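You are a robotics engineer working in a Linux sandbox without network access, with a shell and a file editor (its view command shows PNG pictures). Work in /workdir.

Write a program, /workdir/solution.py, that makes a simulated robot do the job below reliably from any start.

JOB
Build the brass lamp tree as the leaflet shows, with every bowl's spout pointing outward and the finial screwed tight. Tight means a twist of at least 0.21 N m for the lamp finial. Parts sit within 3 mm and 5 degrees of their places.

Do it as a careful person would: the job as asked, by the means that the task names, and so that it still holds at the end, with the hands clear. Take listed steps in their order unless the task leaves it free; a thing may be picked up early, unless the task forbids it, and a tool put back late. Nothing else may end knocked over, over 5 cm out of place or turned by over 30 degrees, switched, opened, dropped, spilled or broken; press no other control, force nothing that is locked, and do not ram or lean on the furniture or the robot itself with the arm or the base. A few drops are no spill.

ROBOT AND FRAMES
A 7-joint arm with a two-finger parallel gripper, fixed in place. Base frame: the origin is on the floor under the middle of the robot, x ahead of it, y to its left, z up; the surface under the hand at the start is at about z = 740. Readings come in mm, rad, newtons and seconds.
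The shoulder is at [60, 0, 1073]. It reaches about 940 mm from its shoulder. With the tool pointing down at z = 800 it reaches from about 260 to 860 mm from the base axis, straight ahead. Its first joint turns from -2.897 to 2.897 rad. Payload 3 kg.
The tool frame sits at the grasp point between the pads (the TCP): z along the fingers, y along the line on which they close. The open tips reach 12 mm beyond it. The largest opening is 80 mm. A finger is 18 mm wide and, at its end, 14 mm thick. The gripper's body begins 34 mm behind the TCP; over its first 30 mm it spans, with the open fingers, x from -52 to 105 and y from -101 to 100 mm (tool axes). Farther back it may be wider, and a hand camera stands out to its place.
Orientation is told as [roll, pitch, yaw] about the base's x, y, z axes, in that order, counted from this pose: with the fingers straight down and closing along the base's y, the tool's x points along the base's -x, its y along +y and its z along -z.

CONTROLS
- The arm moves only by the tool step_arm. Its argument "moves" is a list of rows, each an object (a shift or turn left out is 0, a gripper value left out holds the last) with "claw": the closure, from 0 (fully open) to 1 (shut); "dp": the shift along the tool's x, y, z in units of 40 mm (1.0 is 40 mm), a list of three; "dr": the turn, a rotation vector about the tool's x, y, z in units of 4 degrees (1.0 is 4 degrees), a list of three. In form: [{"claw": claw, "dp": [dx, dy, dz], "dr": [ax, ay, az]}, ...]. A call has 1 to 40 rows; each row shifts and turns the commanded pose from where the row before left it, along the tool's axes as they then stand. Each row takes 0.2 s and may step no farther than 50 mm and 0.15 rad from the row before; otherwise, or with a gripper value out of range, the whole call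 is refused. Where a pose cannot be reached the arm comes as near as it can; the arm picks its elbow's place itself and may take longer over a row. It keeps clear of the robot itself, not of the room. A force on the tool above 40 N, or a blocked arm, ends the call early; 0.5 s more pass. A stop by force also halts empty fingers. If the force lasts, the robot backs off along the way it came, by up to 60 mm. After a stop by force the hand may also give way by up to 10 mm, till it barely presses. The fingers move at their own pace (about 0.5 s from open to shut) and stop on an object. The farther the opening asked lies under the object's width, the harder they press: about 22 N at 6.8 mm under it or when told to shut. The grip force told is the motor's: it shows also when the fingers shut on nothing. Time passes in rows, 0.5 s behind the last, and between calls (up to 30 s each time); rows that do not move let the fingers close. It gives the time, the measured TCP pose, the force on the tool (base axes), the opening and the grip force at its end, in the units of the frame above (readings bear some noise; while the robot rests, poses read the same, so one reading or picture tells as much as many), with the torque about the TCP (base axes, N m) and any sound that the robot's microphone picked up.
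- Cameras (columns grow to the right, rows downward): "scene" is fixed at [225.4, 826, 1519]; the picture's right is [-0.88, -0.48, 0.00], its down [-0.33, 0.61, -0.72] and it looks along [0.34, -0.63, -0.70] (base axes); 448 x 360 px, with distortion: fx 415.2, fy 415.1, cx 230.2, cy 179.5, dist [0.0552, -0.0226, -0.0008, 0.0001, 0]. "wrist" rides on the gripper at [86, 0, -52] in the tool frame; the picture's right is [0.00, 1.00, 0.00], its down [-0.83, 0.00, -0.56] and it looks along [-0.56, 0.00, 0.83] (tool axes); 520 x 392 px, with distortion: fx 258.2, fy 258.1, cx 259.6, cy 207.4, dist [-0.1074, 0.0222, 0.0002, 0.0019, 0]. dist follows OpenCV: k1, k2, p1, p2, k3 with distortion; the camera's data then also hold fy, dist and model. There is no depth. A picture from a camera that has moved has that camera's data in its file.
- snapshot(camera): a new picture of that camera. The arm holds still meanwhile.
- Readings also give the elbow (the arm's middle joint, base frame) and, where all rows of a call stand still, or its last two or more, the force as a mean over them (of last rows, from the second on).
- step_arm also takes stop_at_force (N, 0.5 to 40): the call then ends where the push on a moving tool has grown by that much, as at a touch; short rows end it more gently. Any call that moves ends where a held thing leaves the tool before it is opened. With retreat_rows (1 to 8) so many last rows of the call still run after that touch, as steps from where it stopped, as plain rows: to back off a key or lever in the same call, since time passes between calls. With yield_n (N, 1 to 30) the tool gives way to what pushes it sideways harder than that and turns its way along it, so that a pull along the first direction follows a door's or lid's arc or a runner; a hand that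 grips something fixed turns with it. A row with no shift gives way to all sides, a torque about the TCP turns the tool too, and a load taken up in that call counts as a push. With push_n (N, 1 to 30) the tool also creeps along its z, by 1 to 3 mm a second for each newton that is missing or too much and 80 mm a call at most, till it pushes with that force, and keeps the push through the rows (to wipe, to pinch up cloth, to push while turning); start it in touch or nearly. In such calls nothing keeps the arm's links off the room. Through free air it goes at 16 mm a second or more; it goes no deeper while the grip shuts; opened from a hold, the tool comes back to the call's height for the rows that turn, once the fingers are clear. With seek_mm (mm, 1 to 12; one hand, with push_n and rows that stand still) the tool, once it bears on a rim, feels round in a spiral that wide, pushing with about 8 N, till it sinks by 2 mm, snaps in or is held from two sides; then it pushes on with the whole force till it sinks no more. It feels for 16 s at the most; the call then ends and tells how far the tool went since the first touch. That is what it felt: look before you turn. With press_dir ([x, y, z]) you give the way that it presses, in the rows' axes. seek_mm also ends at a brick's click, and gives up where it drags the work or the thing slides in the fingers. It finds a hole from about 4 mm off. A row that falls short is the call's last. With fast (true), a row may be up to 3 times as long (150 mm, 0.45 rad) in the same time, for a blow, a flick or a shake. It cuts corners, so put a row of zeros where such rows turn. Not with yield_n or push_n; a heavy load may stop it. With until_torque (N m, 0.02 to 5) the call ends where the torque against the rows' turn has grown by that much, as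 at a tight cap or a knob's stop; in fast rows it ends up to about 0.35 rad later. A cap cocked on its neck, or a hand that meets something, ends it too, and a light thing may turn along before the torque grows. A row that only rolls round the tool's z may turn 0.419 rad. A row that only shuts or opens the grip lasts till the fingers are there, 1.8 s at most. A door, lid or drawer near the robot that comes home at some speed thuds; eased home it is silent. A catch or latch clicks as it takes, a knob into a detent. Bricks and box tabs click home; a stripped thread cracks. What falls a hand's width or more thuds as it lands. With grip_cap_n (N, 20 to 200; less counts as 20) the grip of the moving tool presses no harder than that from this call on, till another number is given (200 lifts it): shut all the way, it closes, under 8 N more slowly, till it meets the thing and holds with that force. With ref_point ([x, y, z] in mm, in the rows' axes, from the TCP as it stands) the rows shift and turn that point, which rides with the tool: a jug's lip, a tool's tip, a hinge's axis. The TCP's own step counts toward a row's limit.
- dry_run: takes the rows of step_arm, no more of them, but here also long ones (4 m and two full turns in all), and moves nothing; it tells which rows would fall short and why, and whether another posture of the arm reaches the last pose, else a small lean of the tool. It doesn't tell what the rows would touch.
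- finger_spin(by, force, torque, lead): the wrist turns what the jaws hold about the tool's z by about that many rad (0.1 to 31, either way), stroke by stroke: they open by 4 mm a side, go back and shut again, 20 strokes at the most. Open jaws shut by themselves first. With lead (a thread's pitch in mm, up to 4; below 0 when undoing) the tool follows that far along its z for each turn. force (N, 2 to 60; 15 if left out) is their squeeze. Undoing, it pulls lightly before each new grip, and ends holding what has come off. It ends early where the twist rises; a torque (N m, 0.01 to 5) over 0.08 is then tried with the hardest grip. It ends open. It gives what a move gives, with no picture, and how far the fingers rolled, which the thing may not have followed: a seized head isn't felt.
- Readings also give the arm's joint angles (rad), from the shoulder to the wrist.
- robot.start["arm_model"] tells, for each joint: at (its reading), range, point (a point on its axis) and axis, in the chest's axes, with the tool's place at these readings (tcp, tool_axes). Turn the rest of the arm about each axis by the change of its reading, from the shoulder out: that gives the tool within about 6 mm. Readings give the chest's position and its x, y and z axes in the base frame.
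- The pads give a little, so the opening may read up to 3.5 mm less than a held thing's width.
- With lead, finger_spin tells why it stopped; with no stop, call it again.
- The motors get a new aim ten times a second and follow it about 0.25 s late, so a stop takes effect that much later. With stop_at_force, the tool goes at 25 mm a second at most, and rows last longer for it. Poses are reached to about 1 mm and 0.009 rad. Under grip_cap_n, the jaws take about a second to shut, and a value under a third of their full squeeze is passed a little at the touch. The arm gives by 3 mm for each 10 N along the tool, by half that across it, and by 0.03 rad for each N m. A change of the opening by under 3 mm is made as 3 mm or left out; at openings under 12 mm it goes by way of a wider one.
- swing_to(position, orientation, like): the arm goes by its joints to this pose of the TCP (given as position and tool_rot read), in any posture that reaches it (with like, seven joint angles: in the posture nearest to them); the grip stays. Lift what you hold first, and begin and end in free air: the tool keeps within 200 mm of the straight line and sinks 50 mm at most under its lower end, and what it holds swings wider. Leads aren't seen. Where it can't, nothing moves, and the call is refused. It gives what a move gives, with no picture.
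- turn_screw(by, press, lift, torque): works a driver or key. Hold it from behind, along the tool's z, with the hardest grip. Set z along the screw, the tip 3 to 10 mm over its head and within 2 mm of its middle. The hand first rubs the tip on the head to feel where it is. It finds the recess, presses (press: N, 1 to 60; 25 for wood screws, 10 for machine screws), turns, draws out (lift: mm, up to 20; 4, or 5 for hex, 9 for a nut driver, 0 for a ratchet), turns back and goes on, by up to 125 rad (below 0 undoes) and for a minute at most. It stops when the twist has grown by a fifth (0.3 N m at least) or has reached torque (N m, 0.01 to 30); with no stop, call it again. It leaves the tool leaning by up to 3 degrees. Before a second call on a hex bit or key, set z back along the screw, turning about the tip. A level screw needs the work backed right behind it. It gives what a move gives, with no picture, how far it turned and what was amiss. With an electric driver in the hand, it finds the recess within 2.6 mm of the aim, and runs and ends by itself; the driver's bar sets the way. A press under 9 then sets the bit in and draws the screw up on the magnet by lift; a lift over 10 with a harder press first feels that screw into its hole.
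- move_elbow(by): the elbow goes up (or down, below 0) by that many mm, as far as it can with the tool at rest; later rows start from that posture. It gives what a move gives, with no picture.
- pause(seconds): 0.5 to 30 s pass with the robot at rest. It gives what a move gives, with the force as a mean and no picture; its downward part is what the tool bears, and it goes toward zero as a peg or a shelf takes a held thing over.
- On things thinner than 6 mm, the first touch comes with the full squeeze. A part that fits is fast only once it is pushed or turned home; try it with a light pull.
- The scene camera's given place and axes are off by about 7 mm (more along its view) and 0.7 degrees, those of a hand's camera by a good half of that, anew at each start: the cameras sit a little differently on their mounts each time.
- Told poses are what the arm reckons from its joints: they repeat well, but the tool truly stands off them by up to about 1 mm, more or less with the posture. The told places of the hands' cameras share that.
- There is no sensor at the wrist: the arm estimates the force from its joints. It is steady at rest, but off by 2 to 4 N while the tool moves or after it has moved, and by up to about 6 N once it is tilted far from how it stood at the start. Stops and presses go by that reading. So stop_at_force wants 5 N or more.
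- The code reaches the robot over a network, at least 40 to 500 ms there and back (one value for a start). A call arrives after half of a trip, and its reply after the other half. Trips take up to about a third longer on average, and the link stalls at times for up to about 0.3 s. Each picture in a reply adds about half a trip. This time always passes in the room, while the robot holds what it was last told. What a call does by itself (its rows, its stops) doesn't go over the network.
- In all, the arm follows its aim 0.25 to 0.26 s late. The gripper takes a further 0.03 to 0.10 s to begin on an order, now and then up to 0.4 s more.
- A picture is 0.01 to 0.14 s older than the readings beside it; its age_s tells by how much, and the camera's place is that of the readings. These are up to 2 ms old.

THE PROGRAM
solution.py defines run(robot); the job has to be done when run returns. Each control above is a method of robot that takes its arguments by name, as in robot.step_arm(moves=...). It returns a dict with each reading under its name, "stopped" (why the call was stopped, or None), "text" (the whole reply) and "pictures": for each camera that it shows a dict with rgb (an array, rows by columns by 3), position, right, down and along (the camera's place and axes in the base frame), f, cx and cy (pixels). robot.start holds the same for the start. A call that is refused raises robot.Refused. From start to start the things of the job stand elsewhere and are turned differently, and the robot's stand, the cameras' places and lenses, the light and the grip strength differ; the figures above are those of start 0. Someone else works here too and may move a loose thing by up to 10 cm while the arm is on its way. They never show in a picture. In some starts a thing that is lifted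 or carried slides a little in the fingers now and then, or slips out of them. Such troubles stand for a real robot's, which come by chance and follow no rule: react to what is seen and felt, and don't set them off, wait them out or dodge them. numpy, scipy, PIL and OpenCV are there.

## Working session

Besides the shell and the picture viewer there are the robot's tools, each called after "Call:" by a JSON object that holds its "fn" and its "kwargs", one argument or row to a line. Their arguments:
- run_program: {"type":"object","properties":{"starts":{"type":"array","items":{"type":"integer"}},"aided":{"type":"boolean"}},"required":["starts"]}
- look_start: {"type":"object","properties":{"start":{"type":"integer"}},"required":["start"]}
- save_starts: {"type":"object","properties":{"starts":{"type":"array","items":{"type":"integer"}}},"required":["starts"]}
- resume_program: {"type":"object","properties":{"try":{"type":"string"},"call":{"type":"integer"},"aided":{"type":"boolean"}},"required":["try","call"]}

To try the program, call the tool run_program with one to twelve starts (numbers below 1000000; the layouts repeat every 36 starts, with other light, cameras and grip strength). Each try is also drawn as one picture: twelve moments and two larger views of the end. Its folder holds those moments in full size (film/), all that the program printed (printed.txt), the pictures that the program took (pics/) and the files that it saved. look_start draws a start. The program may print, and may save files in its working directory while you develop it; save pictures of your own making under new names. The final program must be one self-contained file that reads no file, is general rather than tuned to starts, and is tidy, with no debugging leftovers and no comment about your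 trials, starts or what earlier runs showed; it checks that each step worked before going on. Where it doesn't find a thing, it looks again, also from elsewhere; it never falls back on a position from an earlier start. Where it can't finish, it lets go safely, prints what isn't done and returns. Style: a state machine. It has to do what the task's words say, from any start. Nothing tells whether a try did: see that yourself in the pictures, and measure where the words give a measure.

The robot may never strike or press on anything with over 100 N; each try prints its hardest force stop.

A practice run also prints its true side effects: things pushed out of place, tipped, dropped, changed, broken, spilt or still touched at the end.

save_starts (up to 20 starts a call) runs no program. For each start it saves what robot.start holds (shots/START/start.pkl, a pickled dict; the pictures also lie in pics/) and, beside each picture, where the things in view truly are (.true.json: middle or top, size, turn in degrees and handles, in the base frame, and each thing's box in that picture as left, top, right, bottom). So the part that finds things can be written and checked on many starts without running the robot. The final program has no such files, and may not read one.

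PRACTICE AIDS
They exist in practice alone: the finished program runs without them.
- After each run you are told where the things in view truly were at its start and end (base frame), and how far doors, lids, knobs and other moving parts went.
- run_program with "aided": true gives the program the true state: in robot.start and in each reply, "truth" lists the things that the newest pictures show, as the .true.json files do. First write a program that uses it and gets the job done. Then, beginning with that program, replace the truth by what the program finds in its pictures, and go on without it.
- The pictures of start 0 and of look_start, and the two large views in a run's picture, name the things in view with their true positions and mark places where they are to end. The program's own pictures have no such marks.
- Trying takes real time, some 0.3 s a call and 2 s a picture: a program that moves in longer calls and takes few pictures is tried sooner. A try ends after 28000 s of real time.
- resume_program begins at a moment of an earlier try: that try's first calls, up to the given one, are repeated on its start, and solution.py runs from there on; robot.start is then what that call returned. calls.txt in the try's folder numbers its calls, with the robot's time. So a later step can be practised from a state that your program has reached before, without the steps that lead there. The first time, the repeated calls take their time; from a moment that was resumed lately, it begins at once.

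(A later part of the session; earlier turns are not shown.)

Call:
{"fn": "run_program", "kwargs": {
  "starts": [75,79,80,83,86,87,88,94,97,99,105,106],
  "aided": true
}}

```text
start 75: the program ran to its end; ended at 1380 s after 641 calls; force stops 0; side effects: none; picture: runs/029_start75/film.png
truly, at the start (base frame, mm): lamp tree foot middle [562.0, -8.0, 842.0], turned 20.0 degrees; brass lamp bowl middle [374.0, 254.0, 753.0], turned 65.0 degrees; brass lamp bowl middle [519.0, 279.0, 759.0], turned 85.0 degrees; brass lamp bowl middle [450.0, 407.0, 749.0], turned -170.0 degrees; brass lamp bowl middle [511.0, 205.0, 759.0], turned -69.0 degrees; copper lamp bowl middle [384.0, -136.0, 753.0], turned -170.0 degrees; copper lamp bowl middle [512.0, -394.0, 759.0], turned -69.0 degrees; copper lamp bowl middle [388.0, -278.0, 753.0], turned -64.0 degrees; copper lamp bowl middle [323.0, -314.0, 753.0], turned -20.0 degrees; wide lamp cross middle [655.0, 295.0, 769.0], turned -45.0 degrees; lamp stem middle [703.0, -128.0, 765.0], turned 62.0 degrees; narrow lamp cross middle [664.0, -433.0, 766.0], turned 71.0 degrees; lamp finial middle [738.0, 40.0, 754.0], turned -153.0 degrees; brass bowl board middle [605.0, 315.0, 748.0], turned -90.0 degrees
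truly, at the end (base frame, mm): lamp tree foot middle [534.0, -55.0, 842.0], turned 21.0 degrees; brass lamp bowl middle [566.0, -141.0, 845.0], turned 21.0 degrees; brass lamp bowl middle [501.0, 31.0, 845.0], turned -159.0 degrees; brass lamp bowl middle [620.0, -22.0, 845.0], turned 112.0 degrees; brass lamp bowl middle [448.0, -87.0, 845.0], turned -69.0 degrees; copper lamp bowl middle [476.0, -28.0, 921.0], turned -116.0 degrees; copper lamp bowl middle [507.0, -112.0, 921.0], turned -24.0 degrees; copper lamp bowl middle [591.0, -81.0, 921.0], turned 65.0 degrees; copper lamp bowl middle [560.0, 3.0, 921.0], turned 156.0 degrees; wide lamp cross middle [534.0, -55.0, 843.0], turned 111.0 degrees; lamp stem middle [534.0, -54.0, 881.0], turned 35.0 degrees; narrow lamp cross middle [534.0, -54.0, 918.0], turned 65.0 degrees; lamp finial middle [534.0, -55.0, 956.0], turned -90.0 degrees
The lamp tree is built and its finial is tight.
clock 1380 {'survey': 3, 'examine': 15, 'pick': 14, 'adjust': 1, 'recover': 2}

start 79: the program ran to its end; ended at 1448 s after 638 calls; force stops 0; side effects: none; picture: runs/029_start79/film.png
truly, at the start (base frame, mm): lamp tree foot middle [641.0, 50.0, 842.0], turned -51.0 degrees; brass lamp bowl middle [417.0, 369.0, 753.0], turned -127.0 degrees; brass lamp bowl middle [477.0, 163.0, 749.0], turned 7.0 degrees; brass lamp bowl middle [523.0, 437.0, 759.0], turned -80.0 degrees; brass lamp bowl middle [386.0, 217.0, 753.0], turned 173.0 degrees; copper lamp bowl middle [512.0, -177.0, 759.0], turned -82.0 degrees; copper lamp bowl middle [452.0, -429.0, 749.0], turned -85.0 degrees; copper lamp bowl middle [445.0, -188.0, 753.0], turned 88.0 degrees; copper lamp bowl middle [408.0, -316.0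, 753.0], turned -86.0 degrees; wide lamp cross middle [686.0, 388.0, 769.0], turned -88.0 degrees; lamp stem middle [637.0, -102.0, 765.0], turned 43.0 degrees; narrow lamp cross middle [717.0, -404.0, 768.0], turned -136.0 degrees; lamp finial middle [610.0, -186.0, 771.0], turned -126.0 degrees; brass bowl board middle [620.0, 332.0, 748.0], turned -89.0 degrees
truly, at the end (base frame, mm): lamp tree foot middle [640.0, 49.0, 842.0], turned -53.0 degrees; brass lamp bowl middle [567.0, -6.0, 845.0], turned -54.0 degrees; brass lamp bowl middle [714.0, 104.0, 845.0], turned 126.0 degrees; brass lamp bowl middle [586.0, 123.0, 845.0], turned -142.0 degrees; brass lamp bowl middle [696.0, -25.0, 845.0], turned 37.0 degrees; copper lamp bowl middle [631.0, -13.0, 921.0], turned -8.0 degrees; copper lamp bowl middle [578.0, 59.0, 921.0], turned -96.0 degrees; copper lamp bowl middle [650.0, 112.0, 921.0], turned 174.0 degrees; copper lamp bowl middle [703.0, 40.0, 921.0], turned 81.0 degrees; wide lamp cross middle [640.0, 49.0, 843.0], turned 127.0 degrees; lamp stem middle [640.0, 49.0, 881.0], turned 5.0 degrees; narrow lamp cross middle [640.0, 50.0, 918.0], turned 171.0 degrees; lamp finial middle [640.0, 49.0, 956.0], turned -88.0 degrees
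The lamp tree is built and its finial is tight.
clock 1447 {'survey': 2, 'examine': 14, 'pick': 16, 'adjust': 3, 'recover': 0}

start 80: the program ran to its end; ended at 1124 s after 529 calls; force stops 0; side effects: none; picture: runs/029_start80/film.png
truly, at the start (base frame, mm): lamp tree foot middle [542.0, 153.0, 842.0], turned -108.0 degrees; brass lamp bowl middle [424.0, 296.0, 753.0], turned 178.0 degrees; brass lamp bowl middle [384.0, 369.0, 753.0], turned 150.0 degrees; brass lamp bowl middle [359.0, 560.0, 753.0], turned -154.0 degrees; brass lamp bowl middle [511.0, 306.0, 759.0], turned -69.0 degrees; copper lamp bowl middle [340.0, -89.0, 753.0], turned 6.0 degrees; copper lamp bowl middle [457.0, -41.0, 748.0], turned -125.0 degrees; copper lamp bowl middle [353.0, -329.0, 753.0], turned 109.0 degrees; copper lamp bowl middle [378.0, -223.0, 753.0], turned 86.0 degrees; wide lamp cross middle [632.0, 486.0, 769.0], turned 139.0 degrees; lamp stem middle [728.0, 61.0, 765.0], turned -176.0 degrees; narrow lamp cross middle [613.0, -301.0, 768.0], turned 59.0 degrees; lamp finial middle [738.0, -2.0, 754.0], turned -3.0 degrees
truly, at the end (base frame, mm): lamp tree foot middle [542.0, 153.0, 842.0], turned -108.0 degrees; brass lamp bowl middle [572.0, 240.0, 845.0], turned 160.0 degrees; brass lamp bowl middle [512.0, 66.0, 845.0], turned -19.0 degrees; brass lamp bowl middle [455.0, 183.0, 845.0], turned -108.0 degrees; brass lamp bowl middle [629.0, 123.0, 845.0], turned 70.0 degrees; copper lamp bowl middle [570.0, 96.0, 921.0], turned 27.0 degrees; copper lamp bowl middle [485.0, 125.0, 921.0], turned -64.0 degrees; copper lamp bowl middle [599.0, 181.0, 921.0], turned 117.0 degrees; copper lamp bowl middle [514.0, 209.0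, 921.0], turned -153.0 degrees; wide lamp cross middle [542.0, 153.0, 843.0], turned -109.0 degrees; lamp stem middle [542.0, 153.0, 881.0], turned -78.0 degrees; narrow lamp cross middle [542.0, 153.0, 918.0], turned -64.0 degrees; lamp finial middle [542.0, 153.0, 956.0], turned -39.0 degrees
The lamp tree is built and its finial is tight.
clock 1124 {'survey': 1, 'examine': 13, 'pick': 13, 'adjust': 0, 'recover': 0}

start 83: the program ran to its end; ended at 1841 s after 839 calls; force stops 0; side effects: none; picture: runs/029_start83/film.png
truly, at the start (base frame, mm): lamp tree foot middle [687.0, 160.0, 842.0], turned 82.0 degrees; brass lamp bowl middle [488.0, 312.0, 753.0], turned -110.0 degrees; brass lamp bowl middle [619.0, 379.0, 759.0], turned 85.0 degrees; brass lamp bowl middle [436.0, 488.0, 753.0], turned 86.0 degrees; brass lamp bowl middle [611.0, 305.0, 759.0], turned -69.0 degrees; copper lamp bowl middle [635.0, -23.0, 753.0], turned 177.0 degrees; copper lamp bowl middle [561.0, -345.0, 753.0], turned 16.0 degrees; copper lamp bowl middle [473.0, -48.0, 753.0], turned -66.0 degrees; copper lamp bowl middle [397.0, -196.0, 753.0], turned -35.0 degrees; wide lamp cross middle [781.0, 463.0, 769.0], turned -94.0 degrees; lamp stem middle [782.0, -10.0, 765.0], turned -137.0 degrees; narrow lamp cross middle [749.0, -340.0, 765.0], turned -147.0 degrees; lamp finial middle [821.0, -98.0, 768.0], turned -133.0 degrees
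truly, at the end (base frame, mm): lamp tree foot middle [761.0, 191.0, 842.0], turned 81.0 degrees; brass lamp bowl middle [776.0, 282.0, 845.0], turned 171.0 degrees; brass lamp bowl middle [671.0, 207.0, 845.0], turned -99.0 degrees; brass lamp bowl middle [852.0, 176.0, 845.0], turned 80.0 degrees; brass lamp bowl middle [746.0, 101.0, 845.0], turned -11.0 degrees; copper lamp bowl middle [724.0, 242.0, 921.0], turned -142.0 degrees; copper lamp bowl middle [799.0, 140.0, 921.0], turned 35.0 degrees; copper lamp bowl middle [813.0, 228.0, 921.0], turned 125.0 degrees; copper lamp bowl middle [710.0, 154.0, 921.0], turned -55.0 degrees; wide lamp cross middle [761.0, 191.0, 843.0], turned 170.0 degrees; lamp stem middle [762.0, 191.0, 881.0], turned 138.0 degrees; narrow lamp cross middle [761.0, 191.0, 918.0], turned -54.0 degrees; lamp finial middle [761.0, 191.0, 956.0], turned -68.0 degrees
The lamp tree is built and its finial is tight.
clock 1841 {'survey': 6, 'examine': 25, 'pick': 15, 'adjust': 0, 'recover': 5}

start 86: the program ran to its end; ended at 1532 s after 674 calls; force stops 0; side effects: none; picture: runs/029_start86/film.png
truly, at the start (base frame, mm): lamp tree foot middle [619.0, 83.0, 842.0], turned 27.0 degrees; brass lamp bowl middle [449.0, 371.0, 749.0], turned -150.0 degrees; brass lamp bowl middle [363.0, 459.0, 753.0], turned -19.0 degrees; brass lamp bowl middle [511.0, 472.0, 759.0], turned -82.0 degrees; brass lamp bowl middle [378.0, 222.0, 753.0], turned -11.0 degrees; copper lamp bowl middle [515.0, -77.0, 753.0], turned -82.0 degrees; copper lamp bowl middle [527.0, -406.0, 749.0], turned -19.0 degrees; copper lamp bowl middle [460.0, -236.0, 749.0], turned -167.0 degrees; copper lamp bowl middle [340.0, -133.0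, 753.0], turned 170.0 degrees; wide lamp cross middle [706.0, 422.0, 769.0], turned -32.0 degrees; lamp stem middle [639.0, -81.0, 765.0], turned -28.0 degrees; narrow lamp cross middle [745.0, -288.0, 768.0], turned 64.0 degrees; lamp finial middle [631.0, -137.0, 770.0], turned -47.0 degrees; brass bowl board middle [605.0, 365.0, 748.0], turned -90.0 degrees
truly, at the end (base frame, mm): lamp tree foot middle [619.0, 83.0, 842.0], turned 27.0 degrees; brass lamp bowl middle [702.0, 123.0, 845.0], turned 117.0 degrees; brass lamp bowl middle [537.0, 42.0, 845.0], turned -64.0 degrees; brass lamp bowl middle [578.0, 165.0, 845.0], turned -153.0 degrees; brass lamp bowl middle [660.0, 0.0, 845.0], turned 26.0 degrees; copper lamp bowl middle [600.0, 23.0, 921.0], turned -17.0 degrees; copper lamp bowl middle [559.0, 103.0, 921.0], turned -109.0 degrees; copper lamp bowl middle [639.0, 143.0, 921.0], turned 163.0 degrees; copper lamp bowl middle [679.0, 63.0, 921.0], turned 71.0 degrees; wide lamp cross middle [619.0, 83.0, 843.0], turned 26.0 degrees; lamp stem middle [619.0, 83.0, 881.0], turned 91.0 degrees; narrow lamp cross middle [619.0, 83.0, 918.0], turned 72.0 degrees; lamp finial middle [619.0, 83.0, 956.0], turned 76.0 degrees
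The lamp tree is built and its finial is tight.
clock 1531 {'survey': 2, 'examine': 23, 'pick': 18, 'adjust': 0, 'recover': 0}

start 87: the program ran to its end; ended at 1310 s after 624 calls; force stops 0; side effects: none; picture: runs/029_start87/film.png
truly, at the start (base frame, mm): lamp tree foot middle [609.0, 114.0, 842.0], turned 74.0 degrees; brass lamp bowl middle [330.0, 334.0, 753.0], turned -51.0 degrees; brass lamp bowl middle [391.0, 413.0, 753.0], turned -107.0 degrees; brass lamp bowl middle [514.0, 525.0, 759.0], turned -79.0 degrees; brass lamp bowl middle [430.0, 291.0, 753.0], turned 53.0 degrees; copper lamp bowl middle [507.0, -24.0, 753.0], turned -116.0 degrees; copper lamp bowl middle [438.0, -196.0, 748.0], turned -98.0 degrees; copper lamp bowl middle [512.0, -148.0, 759.0], turned -104.0 degrees; copper lamp bowl middle [418.0, -306.0, 753.0], turned 112.0 degrees; wide lamp cross middle [644.0, 370.0, 769.0], turned 1.0 degrees; lamp stem middle [737.0, -57.0, 781.0], turned 167.0 degrees; narrow lamp cross middle [697.0, -337.0, 765.0], turned -142.0 degrees; lamp finial middle [732.0, 157.0, 754.0], turned -91.0 degrees; brass bowl board middle [614.0, 423.0, 748.0], turned -87.0 degrees
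truly, at the end (base frame, mm): lamp tree foot middle [609.0, 114.0, 842.0], turned 73.0 degrees; brass lamp bowl middle [583.0, 25.0, 845.0], turned -16.0 degrees; brass lamp bowl middle [521.0, 139.0, 845.0], turned -106.0 degrees; brass lamp bowl middle [635.0, 202.0, 845.0], turned 165.0 degrees; brass lamp bowl middle [697.0, 88.0, 845.0], turned 73.0 degrees; copper lamp bowl middle [640.0, 58.0, 921.0], turned 30.0 degrees; copper lamp bowl middle [553.0, 83.0, 921.0], turned -61.0 degrees; copper lamp bowl middle [578.0, 169.0, 921.0], turned -152.0 degrees; copper lamp bowl middle [664.0, 144.0, 921.0], turned 120.0 degrees; wide lamp cross middle [609.0, 113.0, 843.0], turned 74.0 degrees; lamp stem middle [609.0, 113.0, 881.0], turned -87.0 degrees; narrow lamp cross middle [609.0, 114.0, 918.0], turned 29.0 degrees; lamp finial middle [609.0, 114.0, 956.0], turned -24.0 degrees
The lamp tree is built and its finial is tight.
clock 1310 {'survey': 1, 'examine': 15, 'pick': 17, 'adjust': 4, 'recover': 0}

start 88: the program ran to its end; ended at 1589 s after 793 calls; force stops 0; side effects: none; picture: runs/029_start88/film.png
truly, at the start (base frame, mm): lamp tree foot middle [638.0, 189.0, 842.0], turned 151.0 degrees; brass lamp bowl middle [495.0, 371.0, 753.0], turned 49.0 degrees; brass lamp bowl middle [619.0, 429.0, 759.0], turned 85.0 degrees; brass lamp bowl middle [411.0, 525.0, 753.0], turned -33.0 degrees; brass lamp bowl middle [521.0, 451.0, 753.0], turned -77.0 degrees; copper lamp bowl middle [552.0, -11.0, 748.0], turned -121.0 degrees; copper lamp bowl middle [547.0, -107.0, 749.0], turned -41.0 degrees; copper lamp bowl middle [484.0, -184.0, 753.0], turned -167.0 degrees; copper lamp bowl middle [618.0, -171.0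, 759.0], turned 85.0 degrees; wide lamp cross middle [755.0, 445.0, 769.0], turned -45.0 degrees; lamp stem middle [782.0, 43.0, 765.0], turned 71.0 degrees; narrow lamp cross middle [778.0, -280.0, 767.0], turned 132.0 degrees; lamp finial middle [789.0, -8.0, 768.0], turned 105.0 degrees
truly, at the end (base frame, mm): lamp tree foot middle [639.0, 189.0, 842.0], turned 151.0 degrees; brass lamp bowl middle [593.0, 109.0, 845.0], turned -30.0 degrees; brass lamp bowl middle [684.0, 269.0, 845.0], turned 150.0 degrees; brass lamp bowl middle [559.0, 234.0, 845.0], turned -120.0 degrees; brass lamp bowl middle [719.0, 144.0, 845.0], turned 61.0 degrees; copper lamp bowl middle [621.0, 250.0, 921.0], turned -165.0 degrees; copper lamp bowl middle [656.0, 128.0, 921.0], turned 16.0 degrees; copper lamp bowl middle [578.0, 172.0, 921.0], turned -74.0 degrees; copper lamp bowl middle [699.0, 206.0, 921.0], turned 105.0 degrees; wide lamp cross middle [639.0, 189.0, 843.0], turned -120.0 degrees; lamp stem middle [639.0, 189.0, 881.0], turned -107.0 degrees; narrow lamp cross middle [639.0, 189.0, 918.0], turned 16.0 degrees; lamp finial middle [639.0, 189.0, 956.0], turned -64.0 degrees
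The lamp tree is built and its finial is tight.
clock 1589 {'survey': 4, 'examine': 21, 'pick': 17, 'adjust': 1, 'recover': 3}

start 94: the program ran to its end; ended at 1412 s after 582 calls; force stops 0; side effects: none; picture: runs/029_start94/film.png
truly, at the start (base frame, mm): lamp tree foot middle [652.0, 121.0, 842.0], turned -108.0 degrees; brass lamp bowl middle [436.0, 283.0, 753.0], turned -19.0 degrees; brass lamp bowl middle [398.0, 383.0, 753.0], turned -136.0 degrees; brass lamp bowl middle [453.0, 496.0, 753.0], turned -167.0 degrees; brass lamp bowl middle [626.0, 289.0, 759.0], turned -66.0 degrees; copper lamp bowl middle [512.0, -184.0, 753.0], turned 165.0 degrees; copper lamp bowl middle [544.0, -105.0, 750.0], turned -152.0 degrees; copper lamp bowl middle [605.0, -360.0, 748.0], turned 8.0 degrees; copper lamp bowl middle [481.0, -287.0, 753.0], turned -161.0 degrees; wide lamp cross middle [723.0, 555.0, 767.0], turned -115.0 degrees; lamp stem middle [664.0, -91.0, 781.0], turned -77.0 degrees; narrow lamp cross middle [740.0, -343.0, 763.0], turned -104.0 degrees; lamp finial middle [797.0, -9.0, 752.0], turned 88.0 degrees; copper bowl board middle [705.0, -185.0, 748.0], turned -90.0 degrees
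truly, at the end (base frame, mm): lamp tree foot middle [652.0, 120.0, 842.0], turned -108.0 degrees; brass lamp bowl middle [623.0, 33.0, 845.0], turned -18.0 degrees; brass lamp bowl middle [739.0, 92.0, 845.0], turned 72.0 degrees; brass lamp bowl middle [565.0, 150.0, 845.0], turned -108.0 degrees; brass lamp bowl middle [681.0, 208.0, 845.0], turned 160.0 degrees; copper lamp bowl middle [681.0, 64.0, 921.0], turned 28.0 degrees; copper lamp bowl middle [623.0, 177.0, 921.0], turned -152.0 degrees; copper lamp bowl middle [596.0, 92.0, 921.0], turned -62.0 degrees; copper lamp bowl middle [708.0, 149.0, 921.0], turned 118.0 degrees; wide lamp cross middle [652.0, 121.0, 843.0], turned -18.0 degrees; lamp stem middle [652.0, 121.0, 881.0], turned -42.0 degrees; narrow lamp cross middle [652.0, 120.0, 918.0], turned 27.0 degrees; lamp finial middle [652.0, 120.0, 956.0], turned -152.0 degrees
The lamp tree is built and its finial is tight.
clock 1411 {'survey': 1, 'examine': 15, 'pick': 14, 'adjust': 1, 'recover': 0}

start 97: the program ran to its end; ended at 1991 s after 807 calls; force stops 0; side effects: none; picture: runs/029_start97/film.png
truly, at the start (base frame, mm): lamp tree foot middle [605.0, -377.0, 842.0], turned 31.0 degrees; brass lamp bowl middle [719.0, -102.0, 753.0], turned -11.0 degrees; brass lamp bowl middle [629.0, -174.0, 753.0], turned -4.0 degrees; brass lamp bowl middle [681.0, -25.0, 753.0], turned 135.0 degrees; brass lamp bowl middle [719.0, -216.0, 759.0], turned -114.0 degrees; copper lamp bowl middle [504.0, -470.0, 749.0], turned 113.0 degrees; copper lamp bowl middle [328.0, -332.0, 753.0], turned -119.0 degrees; copper lamp bowl middle [407.0, -399.0, 753.0], turned -26.0 degrees; wide lamp cross middle [884.0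, -255.0, 769.0], turned -90.0 degrees; lamp stem middle [676.0, -504.0, 756.0], turned -12.0 degrees; narrow lamp cross middle [397.0, -757.0, 768.0], turned -98.0 degrees; lamp finial middle [607.0, -484.0, 752.0], turned -94.0 degrees; copper bowl board middle [438.0, -629.0, 748.0], turned -135.0 degrees
truly, at the end (base frame, mm): lamp tree foot middle [604.0, -377.0, 842.0], turned 24.0 degrees; brass lamp bowl middle [520.0, -414.0, 845.0], turned -65.0 degrees; brass lamp bowl middle [567.0, -293.0, 845.0], turned -155.0 degrees; brass lamp bowl middle [688.0, -340.0, 845.0], turned 115.0 degrees; brass lamp bowl middle [641.0, -461.0, 845.0], turned 26.0 degrees; copper lamp bowl middle [628.0, -318.0, 921.0], turned 160.0 degrees; copper lamp bowl middle [663.0, -401.0, 921.0], turned 70.0 degrees; copper lamp bowl middle [581.0, -436.0, 921.0], turned -21.0 degrees; copper lamp bowl middle [545.0, -354.0, 921.0], turned -113.0 degrees; wide lamp cross middle [604.0, -377.0, 843.0], turned 24.0 degrees; lamp stem middle [604.0, -378.0, 881.0], turned -146.0 degrees; narrow lamp cross middle [604.0, -377.0, 918.0], turned 68.0 degrees; lamp finial middle [604.0, -377.0, 956.0], turned -141.0 degrees
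The lamp tree is built and its finial is tight.
clock 1990 {'survey': 1, 'examine': 13, 'pick': 20, 'adjust': 5, 'recover': 0}

start 99: the program ran to its end; ended at 1250 s after 694 calls; force stops 0; side effects: none; picture: runs/029_start99/film.png
truly, at the start (base frame, mm): lamp tree foot middle [630.0, 108.0, 842.0], turned 169.0 degrees; brass lamp bowl middle [561.0, 452.0, 759.0], turned -104.0 degrees; brass lamp bowl middle [382.0, 267.0, 753.0], turned 74.0 degrees; brass lamp bowl middle [394.0, 446.0, 753.0], turned 15.0 degrees; brass lamp bowl middle [457.0, 301.0, 753.0], turned -172.0 degrees; copper lamp bowl middle [562.0, -77.0, 759.0], turned -82.0 degrees; copper lamp bowl middle [462.0, -284.0, 753.0], turned 4.0 degrees; copper lamp bowl middle [429.0, -52.0, 753.0], turned -72.0 degrees; wide lamp cross middle [705.0, 395.0, 769.0], turned -45.0 degrees; lamp stem middle [677.0, -1.0, 756.0], turned 3.0 degrees; narrow lamp cross middle [786.0, -258.0, 768.0], turned 171.0 degrees; lamp finial middle [765.0, 30.0, 752.0], turned -76.0 degrees
truly, at the end (base frame, mm): lamp tree foot middle [630.0, 108.0, 842.0], turned 169.0 degrees; brass lamp bowl middle [648.0, 199.0, 846.0], turned 169.0 degrees; brass lamp bowl middle [720.0, 90.0, 845.0], turned 79.0 degrees; brass lamp bowl middle [611.0, 18.0, 845.0], turned -11.0 degrees; brass lamp bowl middle [539.0, 126.0, 846.0], turned -101.0 degrees; copper lamp bowl middle [562.0, -77.0, 759.0], turned -82.0 degrees; copper lamp bowl middle [462.0, -284.0, 753.0], turned 4.0 degrees; copper lamp bowl middle [429.0, -52.0, 753.0], turned -72.0 degrees; copper lamp bowl middle [354.0, -152.0, 753.0], turned 142.0 degrees; wide lamp cross middle [630.0, 108.0, 843.0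], turned 79.0 degrees; lamp stem middle [677.0, -1.0, 756.0], turned 3.0 degrees; narrow lamp cross middle [786.0, -258.0, 768.0], turned 171.0 degrees; lamp finial middle [362.0, -338.0, 752.0], turned -28.0 degrees; lamp tree leaflet middle [949.0, 126.0, 873.0], turned -92.0 degrees; copper bowl board middle [655.0, -185.0, 748.0], turned -90.0 degrees; brass bowl board middle [655.0, 415.0, 748.0], turned -90.0 degrees
Not finished: gave up getting on after "there is no free way for the arm".
Not mounted: 1 x stem, 1 x narrow cross, 4 x copper bowl, 1 x finial
The finial is not screwed tight.
clock 1250 {'survey': 9, 'examine': 23, 'pick': 6, 'adjust': 0, 'recover': 8}

start 105: the program ran to its end; ended at 1448 s after 667 calls; force stops 0; side effects: none; picture: runs/029_start105/film.png
truly, at the start (base frame, mm): lamp tree foot middle [632.0, 156.0, 842.0], turned -83.0 degrees; brass lamp bowl middle [439.0, 342.0, 753.0], turned 174.0 degrees; brass lamp bowl middle [619.0, 379.0, 759.0], turned 85.0 degrees; brass lamp bowl middle [611.0, 523.0, 759.0], turned -82.0 degrees; brass lamp bowl middle [442.0, 264.0, 753.0], turned 163.0 degrees; copper lamp bowl middle [414.0, -156.0, 753.0], turned -90.0 degrees; copper lamp bowl middle [578.0, -346.0, 749.0], turned -26.0 degrees; copper lamp bowl middle [514.0, -76.0, 753.0], turned 19.0 degrees; copper lamp bowl middle [430.0, -301.0, 753.0], turned -5.0 degrees; wide lamp cross middle [755.0, 395.0, 769.0], turned -45.0 degrees; lamp stem middle [709.0, -76.0, 781.0], turned -139.0 degrees; narrow lamp cross middle [829.0, -281.0, 768.0], turned 2.0 degrees; lamp finial middle [714.0, -19.0, 754.0], turned -175.0 degrees; brass bowl board middle [705.0, 415.0, 748.0], turned -90.0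 degrees
truly, at the end (base frame, mm): lamp tree foot middle [632.0, 156.0, 842.0], turned -83.0 degrees; brass lamp bowl middle [540.0, 146.0, 845.0], turned -83.0 degrees; brass lamp bowl middle [621.0, 248.0, 845.0], turned -174.0 degrees; brass lamp bowl middle [642.0, 65.0, 845.0], turned 6.0 degrees; brass lamp bowl middle [723.0, 166.0, 845.0], turned 95.0 degrees; copper lamp bowl middle [681.0, 116.0, 921.0], turned 51.0 degrees; copper lamp bowl middle [583.0, 197.0, 921.0], turned -130.0 degrees; copper lamp bowl middle [672.0, 205.0, 921.0], turned 141.0 degrees; copper lamp bowl middle [591.0, 108.0, 921.0], turned -40.0 degrees; wide lamp cross middle [632.0, 156.0, 843.0], turned -174.0 degrees; lamp stem middle [632.0, 157.0, 881.0], turned -29.0 degrees; narrow lamp cross middle [632.0, 156.0, 918.0], turned -130.0 degrees; lamp finial middle [632.0, 156.0, 956.0], turned -76.0 degrees
The lamp tree is built and its finial is tight.
clock 1447 {'survey': 2, 'examine': 19, 'pick': 15, 'adjust': 1, 'recover': 1}

start 106: the program ran to its end; ended at 1264 s after 621 calls; force stops 0; side effects: none; picture: runs/029_start106/film.png
truly, at the start (base frame, mm): lamp tree foot middle [535.0, 193.0, 842.0], turned 72.0 degrees; brass lamp bowl middle [363.0, 314.0, 753.0], turned 84.0 degrees; brass lamp bowl middle [376.0, 499.0, 753.0], turned -90.0 degrees; brass lamp bowl middle [511.0, 572.0, 759.0], turned -82.0 degrees; brass lamp bowl middle [511.0, 355.0, 759.0], turned -69.0 degrees; copper lamp bowl middle [514.0, 22.0, 753.0], turned -108.0 degrees; copper lamp bowl middle [415.0, -222.0, 753.0], turned 169.0 degrees; copper lamp bowl middle [408.0, 20.0, 753.0], turned 101.0 degrees; copper lamp bowl middle [373.0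, -59.0, 753.0], turned 132.0 degrees; wide lamp cross middle [655.0, 445.0, 769.0], turned -45.0 degrees; lamp stem middle [579.0, 71.0, 756.0], turned 175.0 degrees; narrow lamp cross middle [645.0, -247.0, 768.0], turned -86.0 degrees; lamp finial middle [740.0, 91.0, 754.0], turned -91.0 degrees; copper bowl board middle [605.0, -135.0, 748.0], turned -90.0 degrees
truly, at the end (base frame, mm): lamp tree foot middle [535.0, 193.0, 842.0], turned 72.0 degrees; brass lamp bowl middle [506.0, 105.0, 845.0], turned -19.0 degrees; brass lamp bowl middle [448.0, 221.0, 845.0], turned -108.0 degrees; brass lamp bowl middle [564.0, 280.0, 845.0], turned 162.0 degrees; brass lamp bowl middle [622.0, 163.0, 845.0], turned 71.0 degrees; copper lamp bowl middle [479.0, 164.0, 921.0], turned -64.0 degrees; copper lamp bowl middle [565.0, 136.0, 921.0], turned 28.0 degrees; copper lamp bowl middle [592.0, 222.0, 921.0], turned 118.0 degrees; copper lamp bowl middle [506.0, 249.0, 921.0], turned -153.0 degrees; wide lamp cross middle [535.0, 193.0, 843.0], turned 72.0 degrees; lamp stem middle [535.0, 193.0, 881.0], turned 129.0 degrees; narrow lamp cross middle [535.0, 193.0, 918.0], turned -63.0 degrees; lamp finial middle [535.0, 193.0, 956.0], turned -35.0 degrees; copper bowl board middle [605.0, -135.0, 748.0], turned -90.0 degrees
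The lamp tree is built and its finial is tight.
clock 1263 {'survey': 1, 'examine': 15, 'pick': 15, 'adjust': 2, 'recover': 0}
```

```bash
cd /workdir; ls; ls runs | tail -15; wc -l src/*.py
```

```text
dev
pics
runs
scenes
shots
solution.py
src
start0
tab.py
tab2.py
v
026_start9
027_start6
028_start21
029_start105
029_start106
029_start75
029_start79
029_start80
029_start83
029_start86
029_start87
029_start88
029_start94
029_start97
029_start99
    13 src/00_head.py
    75 src/10_geometry.py
   162 src/20_shapes.py
   116 src/25_kinds.py
   238 src/30_vision.py
   148 src/50_arm.py
   111 src/60_room.py
   176 src/65_scene.py
   306 src/66_finding.py
   211 src/70_travel.py
   195 src/75_planner.py
   494 src/80_builder.py
  2245 total
```

```bash
cd /workdir/dev; cat lg; W=220 ./lg 029 99 | tail -80
```

```text
#!/bin/bash
# lg RUN START [from [to]] : the log between two clock times
grep -v "mean force\|joints allow" /workdir/runs/$1_start$2/log.txt | awk -v a=${3:-0} -v b=${4:-99999} '{buf=buf $0 "\n"; if ($2 ~ /^c[0-9]+$/) { if ($1>=a && $1<=b) printf "%s", buf; buf="" }} END{printf "%s",buf}' | cut -c1-${W:-170} | sed 's/  */ /g'
 781 c412 pick !! Unreachable('there is no free way for the arm')
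 785 c413 recover v cpu0 
 whole v106 d[0. 0. 0.] r[0. 0. 0.] s0.64
 842 c414 survey v100-110 cpu8 
 842 c452 examine v cpu1 -
 842 c452 choose v cpu0 
 whole v112 d[-0. -0. 0.] r[ 0. 0. -0.] s0.70
 lamp v112 brass bowl True [0. 0. 0.] t0.0 y1.1 x-0.1 s0.54
 lamp v112 brass bowl True [0. 0. 0.] t0.0 y-0.1 x-0.1 s0.65
 lamp v112 brass bowl True [0. 0. 0.] t0.0 y0.3 x-0.1 s0.66
 lamp v112 brass bowl True [0. 0. 0.] t0.0 y-0.3 x-0.1 s0.61
 855 c452 inspect v111-112 cpu3 
 855 c459 choose v cpu0 stem [675.3 24.1 756.0 y92.6 t90.1@-87] cost 2.3 L30/0 w32 own 0.3 to lamp
 859 c459 pick !! Unreachable('there is no free way for the arm')
 863 c460 recover v cpu0 
 whole v119 d[ 0. -0. 0.] r[ 0. 0. -0.] s0.64
 922 c461 survey v113-123 cpu10 
 922 c499 examine v cpu1 -
 922 c499 choose v cpu0 
 whole v125 d[ 0. -0. 0.] r[0. 0. 0.] s0.70
 lamp v125 brass bowl True [0. 0. 0.] t0.0 y1.0 x0.0 s0.52
 lamp v125 brass bowl True [0. 0. 0.] t0.0 y-0.4 x0.0 s0.68
 lamp v125 brass bowl True [0. 0. 0.] t0.0 y0.4 x0.0 s0.66
 lamp v125 brass bowl True [0. 0. 0.] t0.0 y-0.6 x0.0 s0.64
 935 c499 inspect v124-125 cpu2 
 935 c506 choose v cpu0 stem [675.3 24.1 756.0 y92.6 t90.1@-87] cost 2.3 L30/0 w32 own 0.3 to lamp
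 939 c506 pick !! Unreachable('there is no free way for the arm')
 943 c507 recover v cpu0 
 whole v132 d[0. 0. 0.] r[ 0. 0. -0.] s0.62
 999 c508 survey v126-136 cpu8 
 999 c545 examine v cpu1 -
 999 c545 choose v cpu0 
 whole v138 d[-0. 0. 0.] r[0. 0. 0.] s0.69
 lamp v138 brass bowl True [0. 0. 0.] t0.0 y1.3 x-0.1 s0.55
 lamp v138 brass bowl True [0. 0. 0.] t0.0 y0.1 x-0.1 s0.63
 lamp v138 brass bowl True [0. 0. 0.] t0.0 y0.5 x-0.1 s0.66
 lamp v138 brass bowl True [0. 0. 0.] t0.0 y0.2 x-0.1 s0.64
1011 c545 inspect v137-138 cpu2 
1011 c552 choose v cpu0 stem [675.3 24.1 756.0 y92.6 t90.1@-87] cost 2.3 L30/0 w32 own 0.3 to lamp
1015 c552 pick !! Unreachable('there is no free way for the arm')
1019 c553 recover v cpu0 
 whole v145 d[0. 0. 0.] r[ 0. 0. -0.] s0.63
1076 c554 survey v139-149 cpu9 
1076 c592 examine v cpu1 -
1076 c592 choose v cpu0 
 whole v151 d[0. 0. 0.] r[ 0. 0. -0.] s0.70
 lamp v151 brass bowl True [0. 0. 0.] t0.0 y1.2 x-0.1 s0.55
 lamp v151 brass bowl True [0. 0. 0.] t0.0 y-0.1 x-0.1 s0.66
 lamp v151 brass bowl True [0. 0. 0.] t0.0 y1.1 x-0.1 s0.65
 lamp v151 brass bowl True [0. 0. 0.] t0.0 y0.0 x-0.1 s0.63
1089 c592 inspect v150-151 cpu3 
1089 c599 choose v cpu0 stem [675.3 24.1 756.0 y92.6 t90.1@-87] cost 2.3 L30/0 w32 own 0.3 to lamp
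1093 c599 pick !! Unreachable('there is no free way for the arm')
1097 c600 recover v cpu0 
 whole v158 d[0. 0. 0.] r[ 0. 0. -0.] s0.61
1154 c601 survey v152-162 cpu10 
1154 c638 examine v cpu1 -
1154 c638 choose v cpu0 
 whole v164 d[ 0. -0. 0.] r[0. 0. 0.] s0.66
 lamp v164 brass bowl True [0. 0. 0.] t0.0 y1.6 x-0.1 s0.52
 lamp v164 brass bowl True [0. 0. 0.] t0.0 y-0.3 x-0.1 s0.60
 lamp v164 brass bowl True [0. 0. 0.] t0.0 y0.3 x-0.1 s0.60
 lamp v164 brass bowl True [0. 0. 0.] t0.0 y-0.3 x-0.1 s0.58
1167 c638 inspect v163-164 cpu2 
1167 c645 choose v cpu0 stem [675.3 24.1 756.0 y92.6 t90.1@-87] cost 2.3 L30/0 w32 own 0.3 to lamp
1170 c645 pick !! Unreachable('there is no free way for the arm')
1175 c646 recover v cpu0 
 whole v171 d[-0. -0. 0.] r[0. 0. 0.] s0.65
1230 c647 survey v165-175 cpu10 
1230 c685 examine v cpu1 -
1230 c685 choose v cpu0 
 whole v177 d[0. 0. 0.] r[0. 0. 0.] s0.67
 lamp v177 brass bowl True [0. 0. 0.] t0.0 y0.9 x-0.1 s0.51
 lamp v177 brass bowl True [0. 0. 0.] t0.0 y-0.6 x-0.1 s0.56
 lamp v177 brass bowl True [0. 0. 0.] t0.0 y0.7 x-0.1 s0.64
 lamp v177 brass bowl True [0. 0. 0.] t0.0 y-0.2 x-0.1 s0.62
1243 c685 inspect v176-177 cpu2 
1243 c692 choose v cpu0 stem [675.3 24.1 756.0 y92.6 t90.1@-87] cost 2.3 L30/0 w32 own 0.3 to lamp
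1246 c692 pick !! Unreachable('there is no free way for the arm')
END clock 1250.3 real 2006 pics 177 calls 694
```

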